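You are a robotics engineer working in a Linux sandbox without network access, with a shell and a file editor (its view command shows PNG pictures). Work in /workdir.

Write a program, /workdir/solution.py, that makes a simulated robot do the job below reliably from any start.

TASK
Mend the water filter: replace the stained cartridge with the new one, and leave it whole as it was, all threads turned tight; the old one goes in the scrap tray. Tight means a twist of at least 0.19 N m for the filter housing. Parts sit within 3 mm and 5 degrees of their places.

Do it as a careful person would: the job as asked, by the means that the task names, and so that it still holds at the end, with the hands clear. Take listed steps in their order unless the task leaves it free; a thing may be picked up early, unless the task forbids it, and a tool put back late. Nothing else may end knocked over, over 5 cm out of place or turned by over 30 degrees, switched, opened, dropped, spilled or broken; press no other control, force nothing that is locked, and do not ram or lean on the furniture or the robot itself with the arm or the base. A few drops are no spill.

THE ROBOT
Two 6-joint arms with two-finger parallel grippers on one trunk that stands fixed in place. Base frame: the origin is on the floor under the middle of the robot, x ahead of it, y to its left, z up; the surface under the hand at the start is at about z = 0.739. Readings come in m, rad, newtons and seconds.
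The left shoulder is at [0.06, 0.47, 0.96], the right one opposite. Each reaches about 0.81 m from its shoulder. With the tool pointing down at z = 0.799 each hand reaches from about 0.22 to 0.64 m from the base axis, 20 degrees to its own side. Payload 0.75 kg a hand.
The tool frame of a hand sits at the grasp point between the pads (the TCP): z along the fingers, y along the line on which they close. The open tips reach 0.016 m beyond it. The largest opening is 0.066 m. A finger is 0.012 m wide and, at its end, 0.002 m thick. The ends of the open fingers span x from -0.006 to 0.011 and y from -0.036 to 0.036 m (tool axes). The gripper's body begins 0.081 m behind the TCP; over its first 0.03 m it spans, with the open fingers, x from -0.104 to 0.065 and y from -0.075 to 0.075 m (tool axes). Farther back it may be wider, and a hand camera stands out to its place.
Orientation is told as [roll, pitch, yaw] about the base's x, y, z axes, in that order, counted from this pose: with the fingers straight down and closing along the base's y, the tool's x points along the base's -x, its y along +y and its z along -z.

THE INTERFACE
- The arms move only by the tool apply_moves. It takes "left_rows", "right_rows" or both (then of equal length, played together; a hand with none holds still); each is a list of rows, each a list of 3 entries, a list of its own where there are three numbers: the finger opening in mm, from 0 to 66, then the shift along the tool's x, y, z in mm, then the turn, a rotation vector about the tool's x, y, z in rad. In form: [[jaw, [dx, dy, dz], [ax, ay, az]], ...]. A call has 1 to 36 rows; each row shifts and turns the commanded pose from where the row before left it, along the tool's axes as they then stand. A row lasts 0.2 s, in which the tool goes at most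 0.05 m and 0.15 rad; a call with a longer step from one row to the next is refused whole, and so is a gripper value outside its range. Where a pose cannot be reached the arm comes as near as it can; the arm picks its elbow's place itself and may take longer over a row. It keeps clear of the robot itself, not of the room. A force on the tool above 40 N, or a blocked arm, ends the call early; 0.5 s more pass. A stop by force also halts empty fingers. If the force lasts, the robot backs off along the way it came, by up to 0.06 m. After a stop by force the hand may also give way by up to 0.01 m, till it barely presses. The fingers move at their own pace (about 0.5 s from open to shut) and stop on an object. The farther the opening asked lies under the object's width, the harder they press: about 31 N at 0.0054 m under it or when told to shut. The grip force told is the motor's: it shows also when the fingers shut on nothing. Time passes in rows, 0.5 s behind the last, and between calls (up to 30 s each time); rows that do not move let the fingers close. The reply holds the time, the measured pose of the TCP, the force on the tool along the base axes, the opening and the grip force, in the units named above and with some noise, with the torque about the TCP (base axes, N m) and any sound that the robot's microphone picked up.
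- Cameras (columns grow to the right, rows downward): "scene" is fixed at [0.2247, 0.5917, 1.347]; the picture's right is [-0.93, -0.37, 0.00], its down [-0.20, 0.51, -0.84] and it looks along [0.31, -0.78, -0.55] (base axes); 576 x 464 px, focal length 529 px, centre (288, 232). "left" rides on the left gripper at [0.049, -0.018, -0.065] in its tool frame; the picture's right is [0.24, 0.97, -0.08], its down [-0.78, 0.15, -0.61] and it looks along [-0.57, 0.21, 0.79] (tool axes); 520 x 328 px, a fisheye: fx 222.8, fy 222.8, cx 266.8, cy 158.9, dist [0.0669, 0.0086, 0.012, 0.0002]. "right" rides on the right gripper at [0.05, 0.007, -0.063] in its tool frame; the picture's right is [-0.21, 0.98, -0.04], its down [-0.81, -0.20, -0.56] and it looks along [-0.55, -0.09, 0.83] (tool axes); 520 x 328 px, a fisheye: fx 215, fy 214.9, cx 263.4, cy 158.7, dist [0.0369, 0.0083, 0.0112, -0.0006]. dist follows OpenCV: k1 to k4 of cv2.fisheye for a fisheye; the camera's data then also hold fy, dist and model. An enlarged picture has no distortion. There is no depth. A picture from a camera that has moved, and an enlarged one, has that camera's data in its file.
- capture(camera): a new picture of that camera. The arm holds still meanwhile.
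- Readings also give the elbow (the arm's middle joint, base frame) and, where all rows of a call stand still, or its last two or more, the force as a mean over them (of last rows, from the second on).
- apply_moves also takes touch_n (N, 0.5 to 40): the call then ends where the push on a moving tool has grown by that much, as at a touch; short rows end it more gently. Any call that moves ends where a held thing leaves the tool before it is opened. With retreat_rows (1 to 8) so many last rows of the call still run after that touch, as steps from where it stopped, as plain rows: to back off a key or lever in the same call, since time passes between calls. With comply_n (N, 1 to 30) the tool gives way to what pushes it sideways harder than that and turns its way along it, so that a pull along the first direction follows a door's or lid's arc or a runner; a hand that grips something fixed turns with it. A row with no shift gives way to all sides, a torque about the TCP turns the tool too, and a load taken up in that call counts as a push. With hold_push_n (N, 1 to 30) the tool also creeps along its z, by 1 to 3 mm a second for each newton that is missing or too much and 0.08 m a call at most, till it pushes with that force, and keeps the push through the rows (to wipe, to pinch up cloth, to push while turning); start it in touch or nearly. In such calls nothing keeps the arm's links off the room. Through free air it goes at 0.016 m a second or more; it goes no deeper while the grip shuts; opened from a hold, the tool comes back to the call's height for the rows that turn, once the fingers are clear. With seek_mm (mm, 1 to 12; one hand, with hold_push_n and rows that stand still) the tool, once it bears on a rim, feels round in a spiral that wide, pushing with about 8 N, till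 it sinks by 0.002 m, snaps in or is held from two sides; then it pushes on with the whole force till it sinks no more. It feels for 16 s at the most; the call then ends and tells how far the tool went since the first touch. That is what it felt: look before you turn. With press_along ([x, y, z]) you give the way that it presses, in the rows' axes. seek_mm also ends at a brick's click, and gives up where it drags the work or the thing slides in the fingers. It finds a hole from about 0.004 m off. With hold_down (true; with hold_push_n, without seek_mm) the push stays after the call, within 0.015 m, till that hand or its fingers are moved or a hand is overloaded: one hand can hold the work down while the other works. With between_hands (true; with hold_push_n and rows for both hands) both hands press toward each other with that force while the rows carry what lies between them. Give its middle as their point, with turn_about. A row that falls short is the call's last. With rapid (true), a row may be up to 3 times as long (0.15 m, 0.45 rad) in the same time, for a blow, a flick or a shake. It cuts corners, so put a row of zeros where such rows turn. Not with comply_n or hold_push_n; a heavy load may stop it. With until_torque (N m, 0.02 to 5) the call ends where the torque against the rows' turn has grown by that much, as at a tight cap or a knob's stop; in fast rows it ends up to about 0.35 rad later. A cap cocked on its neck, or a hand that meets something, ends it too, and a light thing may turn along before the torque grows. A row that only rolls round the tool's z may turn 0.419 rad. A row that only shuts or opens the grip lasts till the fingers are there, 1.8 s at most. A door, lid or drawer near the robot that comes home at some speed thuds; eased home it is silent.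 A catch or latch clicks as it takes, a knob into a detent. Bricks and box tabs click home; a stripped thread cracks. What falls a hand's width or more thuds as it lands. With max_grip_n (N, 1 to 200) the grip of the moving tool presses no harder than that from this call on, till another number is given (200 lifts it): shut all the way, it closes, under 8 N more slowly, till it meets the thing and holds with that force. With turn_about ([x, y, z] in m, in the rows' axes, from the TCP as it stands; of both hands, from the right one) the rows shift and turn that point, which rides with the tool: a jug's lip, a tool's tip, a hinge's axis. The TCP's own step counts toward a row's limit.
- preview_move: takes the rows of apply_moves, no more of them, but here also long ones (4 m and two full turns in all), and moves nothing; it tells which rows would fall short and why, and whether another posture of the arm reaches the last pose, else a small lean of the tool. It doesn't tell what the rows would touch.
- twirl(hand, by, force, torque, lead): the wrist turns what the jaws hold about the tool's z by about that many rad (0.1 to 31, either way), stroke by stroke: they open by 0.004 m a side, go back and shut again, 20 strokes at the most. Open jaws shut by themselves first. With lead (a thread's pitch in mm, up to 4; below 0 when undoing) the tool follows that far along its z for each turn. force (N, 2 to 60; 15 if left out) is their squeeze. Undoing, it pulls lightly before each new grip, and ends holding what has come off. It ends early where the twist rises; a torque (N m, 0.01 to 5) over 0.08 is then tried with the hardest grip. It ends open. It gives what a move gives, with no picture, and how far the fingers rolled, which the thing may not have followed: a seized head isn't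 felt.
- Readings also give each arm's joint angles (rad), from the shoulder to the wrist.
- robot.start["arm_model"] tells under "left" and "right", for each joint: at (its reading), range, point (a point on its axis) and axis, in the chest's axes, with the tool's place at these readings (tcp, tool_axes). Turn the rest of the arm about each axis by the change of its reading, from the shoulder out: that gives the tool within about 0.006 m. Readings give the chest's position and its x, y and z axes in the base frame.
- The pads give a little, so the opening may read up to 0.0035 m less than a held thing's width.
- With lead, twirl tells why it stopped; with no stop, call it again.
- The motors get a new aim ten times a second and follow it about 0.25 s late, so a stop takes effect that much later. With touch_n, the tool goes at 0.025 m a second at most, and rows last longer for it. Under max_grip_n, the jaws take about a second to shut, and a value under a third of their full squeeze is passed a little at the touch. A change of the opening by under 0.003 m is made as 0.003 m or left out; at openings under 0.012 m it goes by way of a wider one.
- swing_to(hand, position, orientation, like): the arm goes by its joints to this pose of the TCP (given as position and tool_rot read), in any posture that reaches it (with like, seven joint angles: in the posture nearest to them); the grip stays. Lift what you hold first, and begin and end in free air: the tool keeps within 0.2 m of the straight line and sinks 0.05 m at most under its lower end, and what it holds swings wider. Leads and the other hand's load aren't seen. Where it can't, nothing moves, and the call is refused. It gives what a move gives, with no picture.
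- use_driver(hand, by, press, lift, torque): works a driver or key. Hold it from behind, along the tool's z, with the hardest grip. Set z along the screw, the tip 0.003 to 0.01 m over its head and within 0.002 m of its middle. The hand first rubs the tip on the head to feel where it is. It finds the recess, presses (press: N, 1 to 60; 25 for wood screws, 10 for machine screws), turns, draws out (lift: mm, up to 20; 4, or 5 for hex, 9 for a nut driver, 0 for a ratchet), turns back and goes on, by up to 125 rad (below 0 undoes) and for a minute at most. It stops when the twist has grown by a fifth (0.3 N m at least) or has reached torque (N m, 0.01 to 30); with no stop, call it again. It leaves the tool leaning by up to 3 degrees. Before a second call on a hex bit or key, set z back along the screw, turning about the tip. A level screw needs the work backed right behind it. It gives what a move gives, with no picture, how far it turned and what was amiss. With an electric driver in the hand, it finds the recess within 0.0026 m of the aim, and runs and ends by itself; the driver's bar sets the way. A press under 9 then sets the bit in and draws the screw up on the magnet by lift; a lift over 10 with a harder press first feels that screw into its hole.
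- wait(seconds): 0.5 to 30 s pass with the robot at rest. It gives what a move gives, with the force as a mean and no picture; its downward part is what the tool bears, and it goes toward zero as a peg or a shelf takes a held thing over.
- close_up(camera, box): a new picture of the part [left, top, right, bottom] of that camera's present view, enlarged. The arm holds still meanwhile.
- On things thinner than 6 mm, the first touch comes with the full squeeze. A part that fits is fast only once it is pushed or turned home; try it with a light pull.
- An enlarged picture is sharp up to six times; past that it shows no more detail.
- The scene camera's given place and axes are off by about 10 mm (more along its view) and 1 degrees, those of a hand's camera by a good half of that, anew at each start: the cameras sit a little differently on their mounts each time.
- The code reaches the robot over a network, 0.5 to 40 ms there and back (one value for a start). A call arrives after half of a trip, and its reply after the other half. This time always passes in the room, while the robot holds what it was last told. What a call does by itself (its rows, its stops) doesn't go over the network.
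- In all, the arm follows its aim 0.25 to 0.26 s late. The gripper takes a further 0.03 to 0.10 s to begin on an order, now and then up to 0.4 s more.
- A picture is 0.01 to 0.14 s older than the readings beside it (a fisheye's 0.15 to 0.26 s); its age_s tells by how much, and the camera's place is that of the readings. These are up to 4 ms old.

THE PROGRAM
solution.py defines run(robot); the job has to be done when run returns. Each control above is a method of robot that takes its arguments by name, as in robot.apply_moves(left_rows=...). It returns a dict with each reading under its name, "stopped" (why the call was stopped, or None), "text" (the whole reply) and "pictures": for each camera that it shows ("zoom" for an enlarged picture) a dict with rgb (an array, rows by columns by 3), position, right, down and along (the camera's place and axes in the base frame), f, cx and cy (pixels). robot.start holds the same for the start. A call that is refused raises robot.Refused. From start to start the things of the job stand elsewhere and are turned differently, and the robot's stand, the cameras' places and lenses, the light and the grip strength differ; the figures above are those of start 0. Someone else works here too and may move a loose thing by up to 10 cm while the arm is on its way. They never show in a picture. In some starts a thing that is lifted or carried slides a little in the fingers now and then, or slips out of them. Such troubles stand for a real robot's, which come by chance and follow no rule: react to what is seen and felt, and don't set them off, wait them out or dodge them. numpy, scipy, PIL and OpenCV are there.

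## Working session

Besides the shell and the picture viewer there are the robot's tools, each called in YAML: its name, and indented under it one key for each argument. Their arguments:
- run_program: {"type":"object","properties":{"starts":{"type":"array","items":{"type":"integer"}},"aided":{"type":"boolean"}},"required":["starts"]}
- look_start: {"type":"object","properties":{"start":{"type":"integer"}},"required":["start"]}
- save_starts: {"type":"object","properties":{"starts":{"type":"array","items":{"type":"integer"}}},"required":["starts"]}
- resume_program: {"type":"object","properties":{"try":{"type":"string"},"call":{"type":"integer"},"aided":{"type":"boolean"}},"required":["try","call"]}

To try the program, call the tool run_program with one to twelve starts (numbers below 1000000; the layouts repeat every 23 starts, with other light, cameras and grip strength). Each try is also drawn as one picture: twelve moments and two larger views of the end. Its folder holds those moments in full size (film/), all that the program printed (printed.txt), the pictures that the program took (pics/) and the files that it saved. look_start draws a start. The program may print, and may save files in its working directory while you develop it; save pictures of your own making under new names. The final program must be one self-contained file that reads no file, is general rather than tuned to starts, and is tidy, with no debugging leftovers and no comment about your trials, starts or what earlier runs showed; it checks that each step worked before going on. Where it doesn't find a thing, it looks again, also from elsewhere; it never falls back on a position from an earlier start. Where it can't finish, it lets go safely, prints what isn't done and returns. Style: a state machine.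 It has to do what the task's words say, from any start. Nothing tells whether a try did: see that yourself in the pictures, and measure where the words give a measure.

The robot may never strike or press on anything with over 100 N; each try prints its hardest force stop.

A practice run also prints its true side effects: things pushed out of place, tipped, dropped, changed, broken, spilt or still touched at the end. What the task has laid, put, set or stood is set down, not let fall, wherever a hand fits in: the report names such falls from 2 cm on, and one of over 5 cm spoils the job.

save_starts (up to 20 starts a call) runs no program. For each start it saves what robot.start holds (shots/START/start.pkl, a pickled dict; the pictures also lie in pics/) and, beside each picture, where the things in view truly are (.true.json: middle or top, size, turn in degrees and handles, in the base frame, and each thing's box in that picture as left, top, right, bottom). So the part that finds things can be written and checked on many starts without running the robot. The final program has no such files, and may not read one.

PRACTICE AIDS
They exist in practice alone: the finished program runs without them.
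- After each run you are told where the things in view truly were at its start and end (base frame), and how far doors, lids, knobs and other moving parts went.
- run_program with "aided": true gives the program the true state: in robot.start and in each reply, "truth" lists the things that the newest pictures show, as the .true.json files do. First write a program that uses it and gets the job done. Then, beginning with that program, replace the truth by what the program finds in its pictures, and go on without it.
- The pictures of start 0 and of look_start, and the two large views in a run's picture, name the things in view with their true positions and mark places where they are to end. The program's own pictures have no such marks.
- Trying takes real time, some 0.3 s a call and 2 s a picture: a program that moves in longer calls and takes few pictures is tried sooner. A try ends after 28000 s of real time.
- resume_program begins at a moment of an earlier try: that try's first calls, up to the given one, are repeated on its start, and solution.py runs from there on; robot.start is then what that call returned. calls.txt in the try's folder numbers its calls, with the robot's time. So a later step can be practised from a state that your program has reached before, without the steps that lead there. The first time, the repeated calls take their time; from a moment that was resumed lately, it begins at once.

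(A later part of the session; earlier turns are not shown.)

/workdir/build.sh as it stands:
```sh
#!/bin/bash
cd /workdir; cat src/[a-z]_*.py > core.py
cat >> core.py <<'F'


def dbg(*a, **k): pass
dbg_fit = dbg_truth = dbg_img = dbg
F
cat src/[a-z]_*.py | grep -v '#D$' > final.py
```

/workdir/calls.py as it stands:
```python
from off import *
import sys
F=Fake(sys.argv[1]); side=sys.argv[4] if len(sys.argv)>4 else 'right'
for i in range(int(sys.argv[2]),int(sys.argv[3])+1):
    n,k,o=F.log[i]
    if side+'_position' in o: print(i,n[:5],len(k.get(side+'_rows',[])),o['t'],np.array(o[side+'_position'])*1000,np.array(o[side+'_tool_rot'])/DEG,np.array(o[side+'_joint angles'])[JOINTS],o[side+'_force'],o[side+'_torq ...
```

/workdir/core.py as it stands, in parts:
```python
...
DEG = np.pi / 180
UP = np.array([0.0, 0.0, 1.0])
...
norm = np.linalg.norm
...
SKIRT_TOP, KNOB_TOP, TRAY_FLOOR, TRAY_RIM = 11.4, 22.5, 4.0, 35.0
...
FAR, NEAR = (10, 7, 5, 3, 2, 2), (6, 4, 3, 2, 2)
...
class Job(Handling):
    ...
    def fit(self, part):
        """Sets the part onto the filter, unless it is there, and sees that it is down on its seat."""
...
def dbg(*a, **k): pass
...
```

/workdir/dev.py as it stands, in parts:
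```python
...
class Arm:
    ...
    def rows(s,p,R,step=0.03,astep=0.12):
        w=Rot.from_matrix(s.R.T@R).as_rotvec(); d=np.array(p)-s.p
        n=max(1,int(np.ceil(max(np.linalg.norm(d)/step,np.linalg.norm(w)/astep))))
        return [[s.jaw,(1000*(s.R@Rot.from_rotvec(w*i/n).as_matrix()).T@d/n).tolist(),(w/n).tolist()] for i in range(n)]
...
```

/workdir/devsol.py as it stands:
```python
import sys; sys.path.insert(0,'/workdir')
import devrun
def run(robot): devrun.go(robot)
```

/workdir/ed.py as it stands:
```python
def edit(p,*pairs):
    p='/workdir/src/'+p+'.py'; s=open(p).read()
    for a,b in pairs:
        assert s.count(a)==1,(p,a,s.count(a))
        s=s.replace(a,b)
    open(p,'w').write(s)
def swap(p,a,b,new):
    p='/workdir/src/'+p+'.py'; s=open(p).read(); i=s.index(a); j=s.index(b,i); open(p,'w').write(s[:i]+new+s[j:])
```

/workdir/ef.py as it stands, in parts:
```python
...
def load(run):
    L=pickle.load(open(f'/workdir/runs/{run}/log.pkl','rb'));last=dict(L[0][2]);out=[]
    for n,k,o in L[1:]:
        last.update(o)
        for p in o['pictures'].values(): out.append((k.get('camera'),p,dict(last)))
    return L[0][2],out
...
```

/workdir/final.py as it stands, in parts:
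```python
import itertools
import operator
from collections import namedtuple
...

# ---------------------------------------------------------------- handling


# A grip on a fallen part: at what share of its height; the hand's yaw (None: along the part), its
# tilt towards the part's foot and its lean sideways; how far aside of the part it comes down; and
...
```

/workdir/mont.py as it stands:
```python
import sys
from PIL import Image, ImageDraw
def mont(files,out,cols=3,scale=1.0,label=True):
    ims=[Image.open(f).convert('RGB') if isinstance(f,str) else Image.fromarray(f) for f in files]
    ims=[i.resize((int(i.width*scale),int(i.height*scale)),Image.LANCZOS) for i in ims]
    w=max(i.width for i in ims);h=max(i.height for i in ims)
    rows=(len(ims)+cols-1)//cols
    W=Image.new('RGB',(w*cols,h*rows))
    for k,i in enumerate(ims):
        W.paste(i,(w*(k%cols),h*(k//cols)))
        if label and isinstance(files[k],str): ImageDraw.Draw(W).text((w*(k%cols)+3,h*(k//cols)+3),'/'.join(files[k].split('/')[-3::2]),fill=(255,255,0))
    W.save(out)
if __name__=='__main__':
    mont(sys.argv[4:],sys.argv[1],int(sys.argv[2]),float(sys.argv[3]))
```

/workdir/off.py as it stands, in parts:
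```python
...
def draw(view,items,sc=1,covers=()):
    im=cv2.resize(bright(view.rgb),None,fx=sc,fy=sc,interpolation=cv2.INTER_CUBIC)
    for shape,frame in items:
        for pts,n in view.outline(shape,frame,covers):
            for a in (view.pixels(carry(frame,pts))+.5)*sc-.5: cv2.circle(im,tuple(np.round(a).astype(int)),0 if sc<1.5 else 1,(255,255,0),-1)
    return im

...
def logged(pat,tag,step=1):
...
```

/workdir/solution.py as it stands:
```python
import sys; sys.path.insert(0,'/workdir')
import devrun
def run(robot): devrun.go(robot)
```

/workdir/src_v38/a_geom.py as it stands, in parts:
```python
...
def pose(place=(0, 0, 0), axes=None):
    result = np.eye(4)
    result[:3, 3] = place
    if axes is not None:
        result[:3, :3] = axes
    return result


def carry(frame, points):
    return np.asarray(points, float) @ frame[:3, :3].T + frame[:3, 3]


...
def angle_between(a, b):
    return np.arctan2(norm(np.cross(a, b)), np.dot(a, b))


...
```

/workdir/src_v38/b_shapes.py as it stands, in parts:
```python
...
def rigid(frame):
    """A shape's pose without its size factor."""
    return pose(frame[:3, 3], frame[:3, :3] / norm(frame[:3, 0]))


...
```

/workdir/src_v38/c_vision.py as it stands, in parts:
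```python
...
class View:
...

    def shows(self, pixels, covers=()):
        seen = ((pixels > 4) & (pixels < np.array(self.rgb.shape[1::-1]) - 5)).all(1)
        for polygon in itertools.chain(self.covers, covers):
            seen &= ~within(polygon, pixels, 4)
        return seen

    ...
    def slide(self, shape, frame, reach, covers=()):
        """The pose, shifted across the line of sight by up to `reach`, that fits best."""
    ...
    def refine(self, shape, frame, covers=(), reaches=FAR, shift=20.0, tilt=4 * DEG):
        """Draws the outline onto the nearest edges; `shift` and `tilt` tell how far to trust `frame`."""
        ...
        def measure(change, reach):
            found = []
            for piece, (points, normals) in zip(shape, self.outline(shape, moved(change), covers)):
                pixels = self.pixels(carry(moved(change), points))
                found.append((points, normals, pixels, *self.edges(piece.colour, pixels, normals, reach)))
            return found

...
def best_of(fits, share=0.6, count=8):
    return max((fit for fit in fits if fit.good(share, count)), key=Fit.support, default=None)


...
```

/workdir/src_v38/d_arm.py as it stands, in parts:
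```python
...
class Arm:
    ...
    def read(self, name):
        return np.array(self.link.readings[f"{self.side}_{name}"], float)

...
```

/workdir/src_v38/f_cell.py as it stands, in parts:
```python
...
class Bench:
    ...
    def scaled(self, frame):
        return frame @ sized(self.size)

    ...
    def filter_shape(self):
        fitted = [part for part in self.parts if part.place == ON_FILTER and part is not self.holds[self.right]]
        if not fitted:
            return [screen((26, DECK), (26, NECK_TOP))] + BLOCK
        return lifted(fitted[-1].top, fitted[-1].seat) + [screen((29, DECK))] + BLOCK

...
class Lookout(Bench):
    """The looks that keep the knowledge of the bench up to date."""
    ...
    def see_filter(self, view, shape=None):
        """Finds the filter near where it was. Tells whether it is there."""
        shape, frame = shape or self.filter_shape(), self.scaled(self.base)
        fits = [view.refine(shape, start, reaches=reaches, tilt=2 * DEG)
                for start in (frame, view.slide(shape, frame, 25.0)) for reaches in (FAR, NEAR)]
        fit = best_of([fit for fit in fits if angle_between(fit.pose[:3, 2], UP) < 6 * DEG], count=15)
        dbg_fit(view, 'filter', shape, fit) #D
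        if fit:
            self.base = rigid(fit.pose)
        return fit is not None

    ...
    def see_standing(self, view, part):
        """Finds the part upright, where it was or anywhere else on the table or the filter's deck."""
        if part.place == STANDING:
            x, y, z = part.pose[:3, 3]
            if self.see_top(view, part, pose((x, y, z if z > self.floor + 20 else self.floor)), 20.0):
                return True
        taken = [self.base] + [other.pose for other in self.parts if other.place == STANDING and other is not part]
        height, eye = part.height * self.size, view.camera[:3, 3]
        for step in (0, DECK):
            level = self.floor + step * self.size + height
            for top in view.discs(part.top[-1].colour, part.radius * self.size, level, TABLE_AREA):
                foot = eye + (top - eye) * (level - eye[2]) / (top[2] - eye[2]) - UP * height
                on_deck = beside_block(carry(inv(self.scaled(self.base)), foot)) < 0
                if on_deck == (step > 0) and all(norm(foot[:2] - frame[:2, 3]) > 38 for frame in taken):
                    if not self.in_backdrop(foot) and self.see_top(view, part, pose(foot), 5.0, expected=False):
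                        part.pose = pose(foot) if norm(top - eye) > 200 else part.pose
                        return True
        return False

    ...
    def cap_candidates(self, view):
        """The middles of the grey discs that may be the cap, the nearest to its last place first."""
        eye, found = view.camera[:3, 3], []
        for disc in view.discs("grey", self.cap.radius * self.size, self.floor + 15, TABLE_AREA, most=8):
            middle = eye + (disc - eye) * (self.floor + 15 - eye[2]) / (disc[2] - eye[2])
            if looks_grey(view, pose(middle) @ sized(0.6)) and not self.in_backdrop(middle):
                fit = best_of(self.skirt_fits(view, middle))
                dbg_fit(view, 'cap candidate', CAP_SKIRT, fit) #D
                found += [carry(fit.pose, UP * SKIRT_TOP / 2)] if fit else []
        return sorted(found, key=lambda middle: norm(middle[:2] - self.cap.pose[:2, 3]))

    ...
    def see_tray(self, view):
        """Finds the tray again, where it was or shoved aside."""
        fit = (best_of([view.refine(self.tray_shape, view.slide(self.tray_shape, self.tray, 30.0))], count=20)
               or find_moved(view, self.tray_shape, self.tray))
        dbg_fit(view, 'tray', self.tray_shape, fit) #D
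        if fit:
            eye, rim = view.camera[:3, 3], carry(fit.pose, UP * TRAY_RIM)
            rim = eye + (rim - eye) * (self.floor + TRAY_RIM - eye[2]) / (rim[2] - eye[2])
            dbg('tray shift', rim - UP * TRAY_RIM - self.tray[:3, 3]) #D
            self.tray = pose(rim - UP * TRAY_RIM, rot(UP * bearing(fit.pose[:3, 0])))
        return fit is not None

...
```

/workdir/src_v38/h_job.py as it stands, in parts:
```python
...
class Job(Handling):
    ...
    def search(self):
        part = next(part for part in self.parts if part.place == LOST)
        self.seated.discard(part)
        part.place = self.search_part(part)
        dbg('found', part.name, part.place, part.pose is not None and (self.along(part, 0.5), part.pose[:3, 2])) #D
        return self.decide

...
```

View /tmp/a.png

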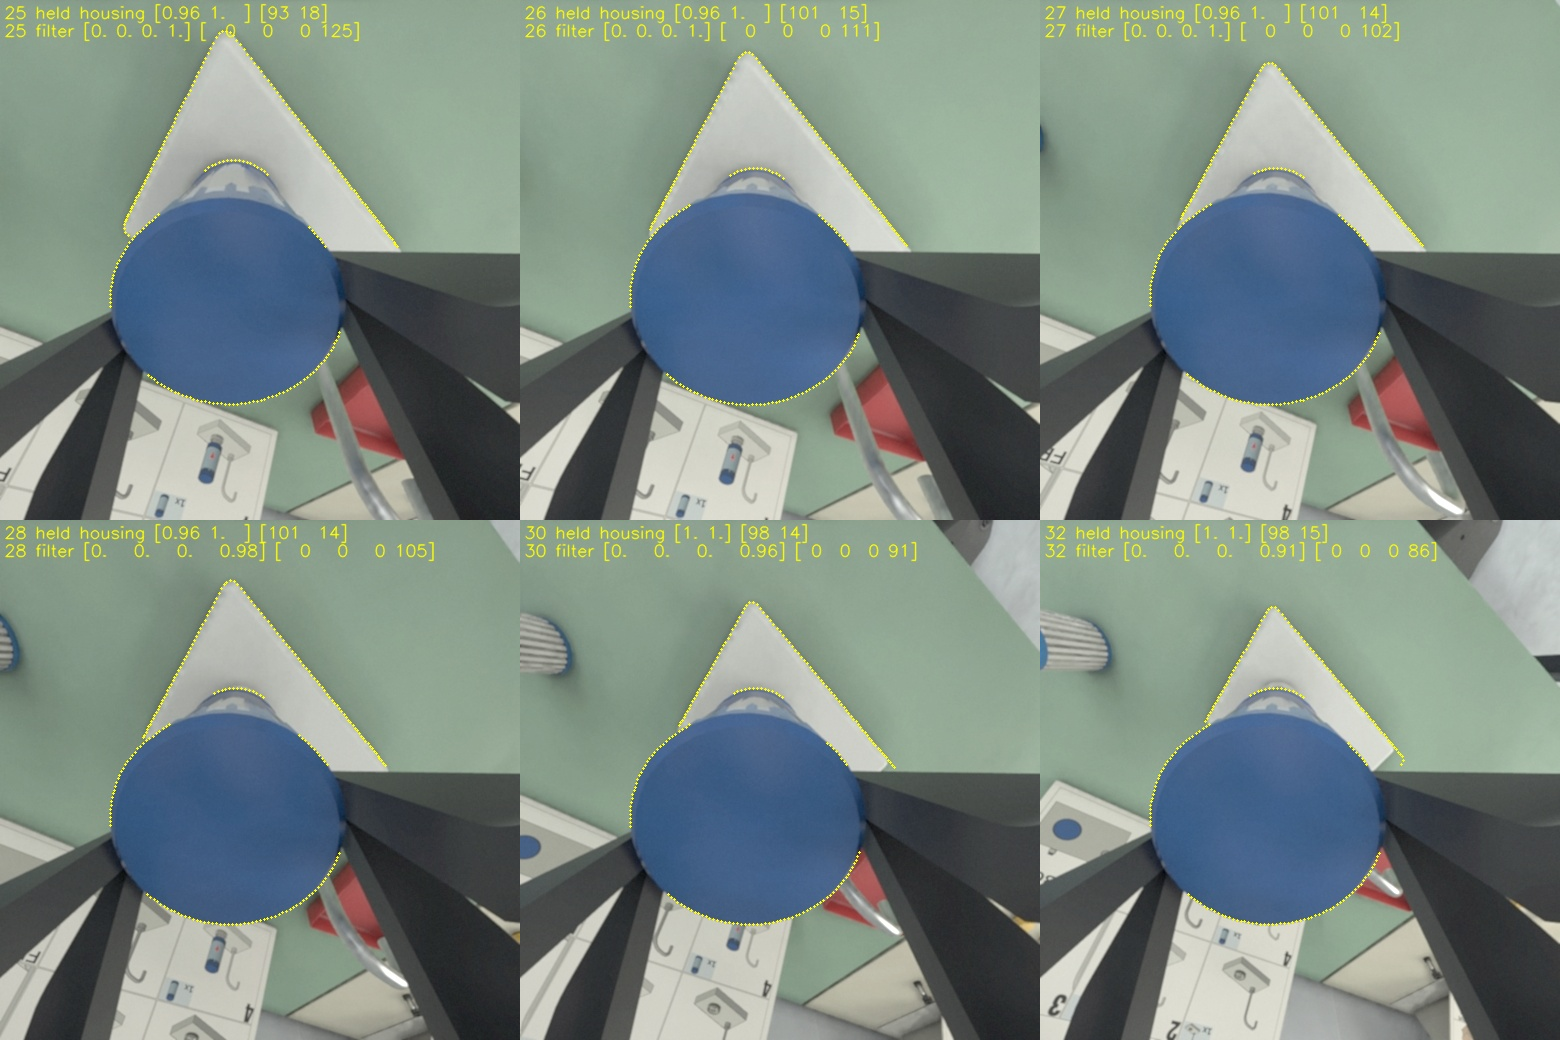

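```bash
cd /workdir && python - <<'E'
from ed import *
edit('c_vision',('''    def shows(self, pixels, covers=()):''','''    def at_height(self, point, height):
        """Where the line of sight through the point has this height."""
        eye = self.camera[:3, 3]
        return eye + (point - eye) * (height - eye[2]) / (point[2] - eye[2])

    def shows(self, pixels, covers=()):'''))
edit('f_cell',('''        """Finds the filter near where it was. Tells whether it is there."""
        shape, frame = shape or self.filter_shape(), self.scaled(self.base)
        fits = [view.refine(shape, start, reaches=reaches, tilt=2 * DEG)
                for start in (frame, view.slide(shape, frame, 25.0)) for reaches in (FAR, NEAR)]
''','''        """Finds the filter near where it was, on the table. Tells whether it is there."""
        shape, frame = shape or self.filter_shape(), self.scaled(self.base)
        height = np.clip(frame[2, 3], self.floor - 3, self.floor + 3)
        starts = [pose(view.at_height(start[:3, 3], height), start[:3, :3])
                  for start in (frame, view.slide(shape, frame, 25.0))]
        fits = [view.refine(shape, start, reaches=reaches, shift=(20.0, 20.0, 3.0), tilt=2 * DEG)
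                for start in starts for reaches in (FAR, NEAR)]
'''),
('''foot = eye + (top - eye) * (level - eye[2]) / (top[2] - eye[2]) - UP * height''','''foot = view.at_height(top, level) - UP * height'''),
('''        eye, found = view.camera[:3, 3], []
        for disc in''','''        found = []
        for disc in'''),
('''middle = eye + (disc - eye) * (self.floor + 15 - eye[2]) / (disc[2] - eye[2])''','''middle = view.at_height(disc, self.floor + 15)'''),
('''            eye, rim = view.camera[:3, 3], carry(fit.pose, UP * TRAY_RIM)
            rim = eye + (rim - eye) * (self.floor + TRAY_RIM - eye[2]) / (rim[2] - eye[2])
''','''            rim = view.at_height(carry(fit.pose, UP * TRAY_RIM), self.floor + TRAY_RIM)
'''))
E
./build.sh; cat > t4.py <<'E'
from off import *
import sys
from multiprocessing import Pool
def one(run):
    L=Lookout.__new__(Lookout); rows=[]
    for d,n,t,shape,frame,v in logged(run,'^filter$'):
        if not rows: L.base=rigid(frame); L.floor=float(re.search(r'^base \[([^\]]*)\]',open(f'runs/{d}/dbg.txt').read(),re.M).group(1).split()[2]); L.size=norm(frame[:3,0])
        ok=L.see_filter(v,shape)
        rows.append((n,ok,*(L.base[:3,3]-frame[:3,3]),L.base[2,3]-L.floor,angle_between(L.base[:3,2],frame[:3,2])/DEG))
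    r=np.array(rows,float)
    return f'{run} {len(r)} {r[:,1].min()} {abs(r[:,2:5]).max(0)} z {r[:,5].min():.1f} {r[:,5].max():.1f} tilt {r[:,6].max():.2f}'
print('\n'.join(Pool(4).map(one,[d.split('/')[-1] for d in sorted(glob.glob('runs/038_*'))])))
E
nproc; time python t4.py; python - <<'E'
import pickle,numpy as np,glob
bad=[]
for d in sorted(glob.glob('/workdir/runs/0*')):
    try: F=pickle.load(open(d+'/fits.pkl','rb'))
    except Exception: continue
    z=np.array([p[2,3] for n,tag,sh,p,cam,cov in F if tag=='filter'])
    if len(z) and np.ptp(z)>6: print(d[14:],np.round([z.min()-z[0],z.max()-z[0]]))
E
```

```text
2
038_start238 66 1.0 [0.08 0.22 0.24] z -2.5 0.4 tilt 0.28
038_start239 64 1.0 [0.83 2.14 0.19] z -1.5 0.3 tilt 0.19
038_start240 66 1.0 [0.05 0.09 0.19] z -1.6 1.1 tilt 0.14
038_start241 69 1.0 [ 3.52  2.96 32.05] z -2.0 0.1 tilt 0.38
038_start253 58 1.0 [0.09 0.07 1.08] z -1.3 0.7 tilt 0.65
038_start254 62 1.0 [0.05 0.04 0.18] z -1.8 2.0 tilt 0.14
038_start255 58 1.0 [0.03 0.02 0.32] z -1.5 0.3 tilt 0.23
038_start256 57 1.0 [0.02 0.03 0.14] z -1.2 0.2 tilt 0.08
038_start257 59 1.0 [0.16 0.22 0.17] z -2.3 -0.2 tilt 0.35
038_start258 66 1.0 [0.04 0.09 0.19] z -1.1 0.8 tilt 0.24
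038_start259 56 1.0 [0.01 0.02 0.15] z -2.7 0.5 tilt 0.09
038_start260 65 1.0 [0.03 0.01 0.5 ] z -2.2 0.5 tilt 0.32
021_start103 [-1.  7.]
032_start165 [-4.  7.]
038_start241 [-1. 31.]
real	0m37.688s
user	1m11.744s
sys	0m1.776s
```

```bash
cd /workdir && cat > t5.py <<'E'
from off import *
run='038_start239'
L=Lookout.__new__(Lookout); rows=[];ims=[]
for d,n,t,shape,frame,v in logged(run,'^filter$'):
    if not rows: L.base=rigid(frame); L.floor=float(re.search(r'^base \[([^\]]*)\]',open(f'runs/{d}/dbg.txt').read(),re.M).group(1).split()[2]); L.size=norm(frame[:3,0])
    ok=L.see_filter(v,shape); rows.append(n)
    if abs(L.base[:3,3]-frame[:3,3]).max()>.3:
        print(n,L.base[:3,3],frame[:3,3]); ims+=[draw(v,[(shape,frame)]),draw(v,[(shape,L.scaled(L.base))])]
cv2.imwrite('/tmp/a.png',np.hstack(ims[:2])[...,::-1])
E
python t5.py
```

```text
15 [ 444.63 -141.98  737.89] [ 445.46 -139.84  737.85]
16 [ 444.51 -141.96  737.67] [ 445.29 -139.84  737.68]
17 [ 446.21 -138.26  737.72] [ 445.61 -139.95  737.75]
```

View /tmp/a.png

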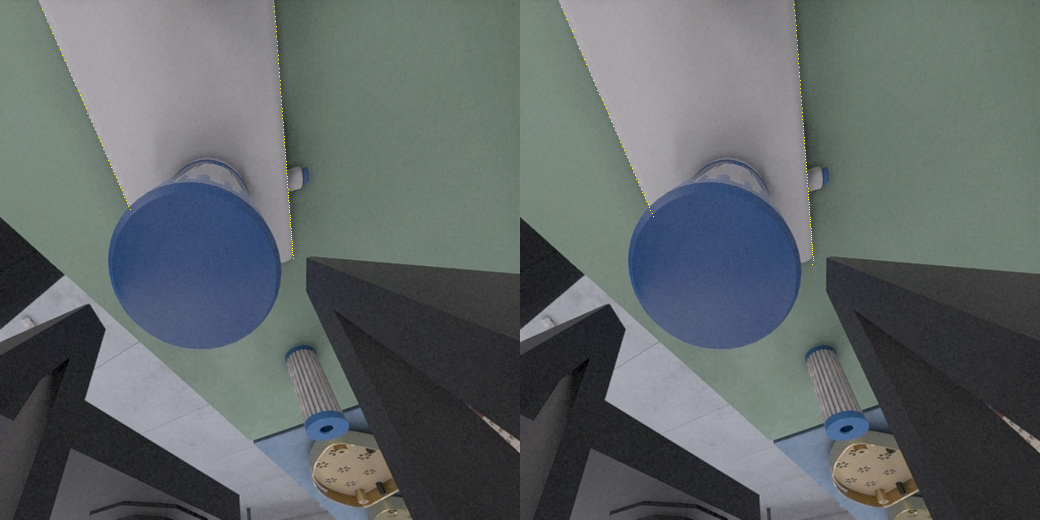

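```bash
cd /workdir && python - <<'E'
from ed import *
edit('f_cell',('''        height = np.clip(frame[2, 3], self.floor - 3, self.floor + 3)
        starts = [pose(view.at_height(start[:3, 3], height), start[:3, :3])
                  for start in (frame, view.slide(shape, frame, 25.0))]
        fits = [view.refine(shape, start, reaches=reaches, shift=(20.0, 20.0, 3.0), tilt=2 * DEG)
                for start in starts for reaches in (FAR, NEAR)]
''','''        height = np.clip(frame[2, 3], self.floor - 3, self.floor + 3)

        def fits_from(start):
            start = pose(view.at_height(start[:3, 3], height), start[:3, :3])
            return [view.refine(shape, start, reaches=reaches, shift=(20.0, 20.0, 3.0), tilt=2 * DEG)
                    for reaches in (FAR, NEAR)]

        fits = fits_from(frame)
        if not best_of(fits, 0.95, 15):
            fits += fits_from(view.slide(shape, frame, 25.0))
'''))
E
./build.sh; sed -i "s/runs\/038_\*/runs\/03[6-8]_*/" t4.py; time python t4.py
```

```text
036_start210 57 1.0 [0.11 0.05 0.24] z -1.1 0.8 tilt 0.33
036_start211 60 1.0 [0.69 3.01 0.65] z -1.5 0.4 tilt 0.69
036_start212 59 1.0 [0.83 4.04 0.46] z -1.0 0.4 tilt 0.45
036_start213 62 1.0 [0.18 0.12 0.58] z -2.1 0.0 tilt 0.64
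036_start214 60 1.0 [0.93 0.32 1.06] z -2.1 -0.0 tilt 2.36
036_start215 66 1.0 [0.09 0.08 0.25] z -1.9 1.3 tilt 0.48
036_start216 27 1.0 [0.06 0.07 0.12] z -1.6 0.1 tilt 0.19
036_start217 28 1.0 [0.08 0.02 0.14] z -1.1 1.0 tilt 0.21
036_start218 73 1.0 [0.01 0.02 0.06] z -2.2 -0.2 tilt 0.04
036_start230 67 1.0 [0.03 0.02 0.18] z -1.0 1.0 tilt 0.13
037_start216 42 1.0 [0.08 0.09 0.31] z -2.6 0.1 tilt 0.36
037_start231 38 1.0 [0.02 0.01 0.07] z -2.0 0.8 tilt 0.05
037_start232 36 1.0 [0.02 0.02 0.32] z -1.0 0.4 tilt 0.22
037_start233 39 1.0 [0.   0.01 0.03] z -0.7 0.5 tilt 0.02
037_start234 39 1.0 [0.02 0.01 0.05] z -1.1 -0.0 tilt 0.06
037_start235 42 1.0 [1.49 7.57 0.16] z -1.0 0.2 tilt 0.14
037_start236 37 1.0 [0.04 0.01 0.1 ] z -0.9 1.0 tilt 0.10
037_start237 36 1.0 [0.12 0.04 0.9 ] z -0.4 1.0 tilt 0.53
038_start238 66 1.0 [0.08 0.22 0.24] z -2.5 0.4 tilt 0.28
038_start239 64 1.0 [2.01 5.41 0.19] z -1.5 0.3 tilt 0.19
038_start240 66 1.0 [0.05 0.09 0.19] z -1.6 1.1 tilt 0.14
038_start241 69 1.0 [ 3.52  2.96 32.05] z -2.0 0.1 tilt 0.38
038_start253 58 1.0 [0.09 0.07 1.08] z -1.3 0.7 tilt 0.65
038_start254 62 1.0 [0.05 0.04 0.18] z -1.8 2.0 tilt 0.14
038_start255 58 1.0 [0.03 0.02 0.32] z -1.5 0.3 tilt 0.23
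038_start256 57 1.0 [0.02 0.03 0.14] z -1.2 0.2 tilt 0.08
038_start257 59 1.0 [0.16 0.22 0.17] z -2.3 -0.2 tilt 0.35
038_start258 66 1.0 [1.37 6.98 0.19] z -1.1 0.8 tilt 0.24
038_start259 56 1.0 [0.01 0.02 0.15] z -2.7 0.5 tilt 0.09
038_start260 65 1.0 [0.03 0.01 0.5 ] z -2.2 0.5 tilt 0.32
real	0m30.329s
user	0m56.180s
sys	0m2.274s
```

```bash
cd /workdir && cat > t5.py <<'E'
from off import *
for run in ['038_start239','038_start258','037_start235','036_start212','036_start211','036_start214']:
  L=Lookout.__new__(Lookout); rows=[];ims=[]
  for d,n,t,shape,frame,v in logged(run,'^filter$'):
    if not rows: L.base=rigid(frame); L.floor=float(re.search(r'^base \[([^\]]*)\]',open(f'runs/{d}/dbg.txt').read(),re.M).group(1).split()[2]); L.size=norm(frame[:3,0])
    ok=L.see_filter(v,shape); rows.append((n,L.base.copy(),frame))
  med=np.median([r[1][:3,3] for r in rows[:25]],0)
  for n,b,frame in rows:
    if abs(b[:3,3]-frame[:3,3]).max()>.8: print(run,n,'new',b[:3,3]-med,'old',frame[:3,3]-med, round(angle_between(b[:3,2],UP)/DEG,1), round(angle_between(frame[:3,2],UP)/DEG,1))
E
python t5.py
```

```text
038_start239 15 new [ 0.31  1.26 -0.17] old [-1.67 -4.1  -0.17] 0.1 0.1
038_start239 16 new [ 0.17  1.27 -0.36] old [-1.84 -4.11 -0.34] 0.0 0.0
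038_start239 17 new [ 0.47  1.19 -0.28] old [-1.52 -4.22 -0.26] 0.1 0.0
038_start258 14 new [ 1.02  0.14 -0.41] old [-0.35 -6.83 -0.42] 0.2 0.2
038_start258 15 new [ 0.94  0.07 -0.35] old [-0.44 -6.91 -0.33] 0.1 0.1
038_start258 16 new [ 0.91  0.12 -0.3 ] old [-0.46 -6.84 -0.31] 0.2 0.2
038_start258 17 new [ 0.93  0.05 -0.41] old [-0.18 -5.73 -0.29] 0.1 0.0
038_start258 18 new [ 0.96  0.   -0.31] old [-0.17 -5.69 -0.26] 0.1 0.0
038_start258 19 new [ 0.79  0.16 -0.35] old [-0.32 -5.52 -0.31] 0.2 0.1
038_start258 20 new [ 1.05 -0.03 -0.26] old [-0.06 -5.67 -0.27] 0.1 0.1
038_start258 21 new [ 1.07  0.15 -0.29] old [-0.04 -5.48 -0.31] 0.2 0.2
038_start258 22 new [ 1.06 -0.12 -0.3 ] old [-0.05 -5.85 -0.2 ] 0.0 0.1
037_start235 17 new [ 0.54  0.29 -0.09] old [-0.95 -7.28 -0.14] 0.4 0.4
037_start235 18 new [0.87 0.   0.18] old [-0.61 -7.52  0.16] 0.2 0.2
036_start212 16 new [-1.06 -5.13 -0.07] old [-0.73 -3.53 -0.06] 0.2 0.3
036_start212 17 new [-1.21 -5.11 -0.26] old [-0.9  -3.55 -0.25] 0.2 0.2
036_start212 20 new [-0.11  0.45 -0.34] old [-0.94 -3.59 -0.33] 0.2 0.2
036_start212 21 new [ 0.15  0.35 -0.14] old [-0.66 -3.63 -0.16] 0.2 0.2
036_start212 22 new [ 0.    0.4  -0.26] old [-0.82 -3.62 -0.27] 0.2 0.2
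036_start211 15 new [-0.53  0.26 -0.56] old [-1.23 -2.74 -0.5 ] 0.5 0.4
036_start214 94 new [1.3  0.69 0.05] old [ 2.23  1.01 -1.  ] 0.6 2.9
```

```bash
cd /workdir && python calls.py 038_start256 426 436 right | cut -c1-250; grep -h "out of reach" runs/03[3-8]*/dbg.txt | cut -c1-160 | head; grep -A3 twists runs/038_start256/dbg.txt | cut -c1-400
```

```text
426 apply 1 557.4 [ 373.1 -125.9  884.1] [-0.34 -2.12 37.82] [ 0.84  0.45  1.54 -0.01  1.12  0.18] [-2.9, -3.8, 13.9] [-0.12, -0.17, 0.3] 0.057 22.5
427 apply 1 558.1 [ 373.2 -126.   884. ] [-0.17 -2.12 36.38] [ 0.84  0.45  1.54 -0.01  1.12  0.21] [-3.2, -4.8, 13.6] [-0.22, -0.3, 0.27] 0.057 22.3
428 apply 1 558.8 [ 373.2 -126.   884. ] [-0.23 -2.12 35.12] [ 0.84  0.45  1.54 -0.01  1.12  0.23] [-1.3, -3.9, 13.6] [-0.16, -0.18, 0.3] 0.057 22.6
429 apply 1 559.5 [ 373.2 -126.1  884. ] [-0.11 -2.01 33.92] [ 0.84  0.45  1.54 -0.01  1.12  0.25] [-2.2, -3.4, 11.1] [-0.12, -0.27, 0.28] 0.057 23.2
430 apply 1 560.3 [ 373.3 -126.2  883.9] [-0.11 -2.01 32.31] [ 0.84  0.45  1.54 -0.01  1.12  0.28] [-2.4, -3.7, 12.4] [-0.16, -0.27, 0.32] 0.057 22.6
431 apply 1 561.0 [ 373.4 -126.2  883.9] [-0.11 -2.01 31.28] [ 0.84  0.45  1.54 -0.01  1.12  0.29] [-1.9, -2.7, 12.4] [-0.3, 0.03, 0.37] 0.057 22.7
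432 apply 1 561.7 [ 373.4 -126.3  883.9] [ 0.   -1.89 29.79] [ 0.84  0.45  1.53 -0.01  1.13  0.32] [-2.7, -5.4, 12.8] [-0.02, -0.15, 0.39] 0.057 23.1
433 apply 2 563.5 [ 372.5 -127.   884.2] [-0.11 -1.6  29.91] [ 0.84  0.45  1.53 -0.01  1.13  0.32] [-1.7, -2.9, -0.1] [0.07, -0.02, -0.01] 0.0659 0.1
434 apply 9 565.9 [ 368.7 -129.5  921. ] [ 0.   -1.89 29.56] [ 0.84  0.39  1.5  -0.01  1.22  0.33] [0.0, 0.2, -3.0] [0.08, -0.03, 0.01] 0.0659 0.1
435 wait 0 566.9 [ 368.7 -129.5  921.1] [ 0.   -1.89 29.56] [ 0.84  0.39  1.5  -0.01  1.22  0.33] [0.8, 1.0, -3.0] [0.11, -0.02, 0.0] 0.0659 0.2
found stained cartridge not found or out of reach (array([ 448.86, -179.73,  810.39]), array([0., 0., 1.]))
  !! call 462 621.5 ["right hand out of reach, approached as far as the arm can: row 1 (row 1: the arm can't take that pose from this posture; short by 0.0 m an
found new cartridge not found or out of reach (array([ 447.47, -174.44,  814.05]), array([0., 0., 1.]))
  !! call 433 563.5 ["right hand out of reach, approached as far as the arm can: row 1 (row 1: the arm can't take that pose from this posture; short by 0.0 m an
  !! call 462 612.0 ["right hand out of reach, approached as far as the arm can: row 1 (row 1: the arm can't take that pose from this posture; short by 0.0 m an
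1.4/10.6 2.9/10.5 4.4/10.5 5.9/11.4 7.3/13.5 8.7/18.5 twists [0.03 0.15 0.16 0.22 0.24 0.22 0.18 0.26 0.3  0.27 0.3  0.28 0.32 0.37 0.39] [-2.7 -5.4 12.8]
  !! call 433 563.5 ["right hand out of reach, approached as far as the arm can: row 1 (row 1: the arm can't take that pose from this posture; short by 0.0 m and 0.052 rad)"]
    pic 95 filter [0. 1.] [  0 118] 
    pic 95 top housingTrue [1.] [72] 
```

```bash
cd /workdir && python - <<'E'
import glob
for f in sorted(glob.glob('src/[a-z]_*.py')):
    s=open(f).read().strip('\n')
    open(f,'w').write(s+('\n' if 'h_job' in f else '\n\n\n'))
from ed import *
edit('a_geom',('import itertools\n','''"""Mends the water filter.

The right hand unscrews the housing and stands it and the centring cap on the table. It passes
the stained cartridge to the left hand, which lays it in the scrap tray. It then fits the new
cartridge, the cap and the housing, and turns the housing tight. All is found, and each step
checked, by fitting the parts' outlines in the hand cameras' pictures. `Job` is the state machine.
"""

import itertools
'''))
edit('g_hands',('''handling


# A grip''','''handling

# A grip'''))
E
./build.sh; python - <<'E'
import ast,re,collections
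s=open('/workdir/final.py').read(); t=ast.parse(s)
names=collections.Counter(re.findall(r'[A-Za-z_]\w*',re.sub(r'#.*|"""[\s\S]*?"""','',s)))
defs=set()
for n in ast.walk(t):
    if isinstance(n,(ast.FunctionDef,ast.ClassDef)): defs.add(n.name)
    if isinstance(n,ast.Attribute) and isinstance(n.ctx,ast.Store): defs.add(n.attr)
for n in t.body:
    if isinstance(n,ast.Assign):
        defs|={m.id for m in ast.walk(n) if isinstance(m,ast.Name) and isinstance(m.ctx,ast.Store)}
print('unused',[d for d in defs if names[d]<2])
import builtins
glob=set(dir(builtins))|{m.id for n in t.body if isinstance(n,ast.Assign) for m in ast.walk(n) if isinstance(m,ast.Name) and isinstance(m.ctx,ast.Store)}|{n.name for n in t.body if isinstance(n,(ast.FunctionDef,ast.ClassDef))}|{(a.asname or a.name) for n in t.body if isinstance(n,(ast.Import,ast.ImportFrom)) for a in n.names}
tops=[n for n in t.body if isinstance(n,ast.FunctionDef)]+[m for n in t.body if isinstance(n,ast.ClassDef) for m in n.body if isinstance(m,ast.FunctionDef)]
for f in tops:
    st={m.id for m in ast.walk(f) if isinstance(m,ast.Name) and isinstance(m.ctx,ast.Store)}|{a.arg for a in ast.walk(f) if isinstance(a,ast.arg)}|{m.name for m in ast.walk(f) if isinstance(m,(ast.FunctionDef,ast.ExceptHandler)) and m is not f and m.name}
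    ld={m.id for m in ast.walk(f) if isinstance(m,ast.Name) and isinstance(m.ctx,ast.Load)}
    if st-ld-{'_','self'}: print(f.name,'unused',st-ld-{'_','self'})
    if ld-st-glob: print(f.name,'undefined',ld-st-glob)
selfattrs={n.attr for n in ast.walk(t) if isinstance(n,ast.Attribute) and isinstance(n.value,ast.Name) and n.value.id in('self','arm','view','part','fit','left','right')}
print('unknown attrs',selfattrs-defs)
E
awk 'length>120' final.py; grep -n "dbg\|#D" final.py; cp devsol.py solution.py
```

```text
unused []
fit_housing unused {'arm'}
unknown attrs set()
```

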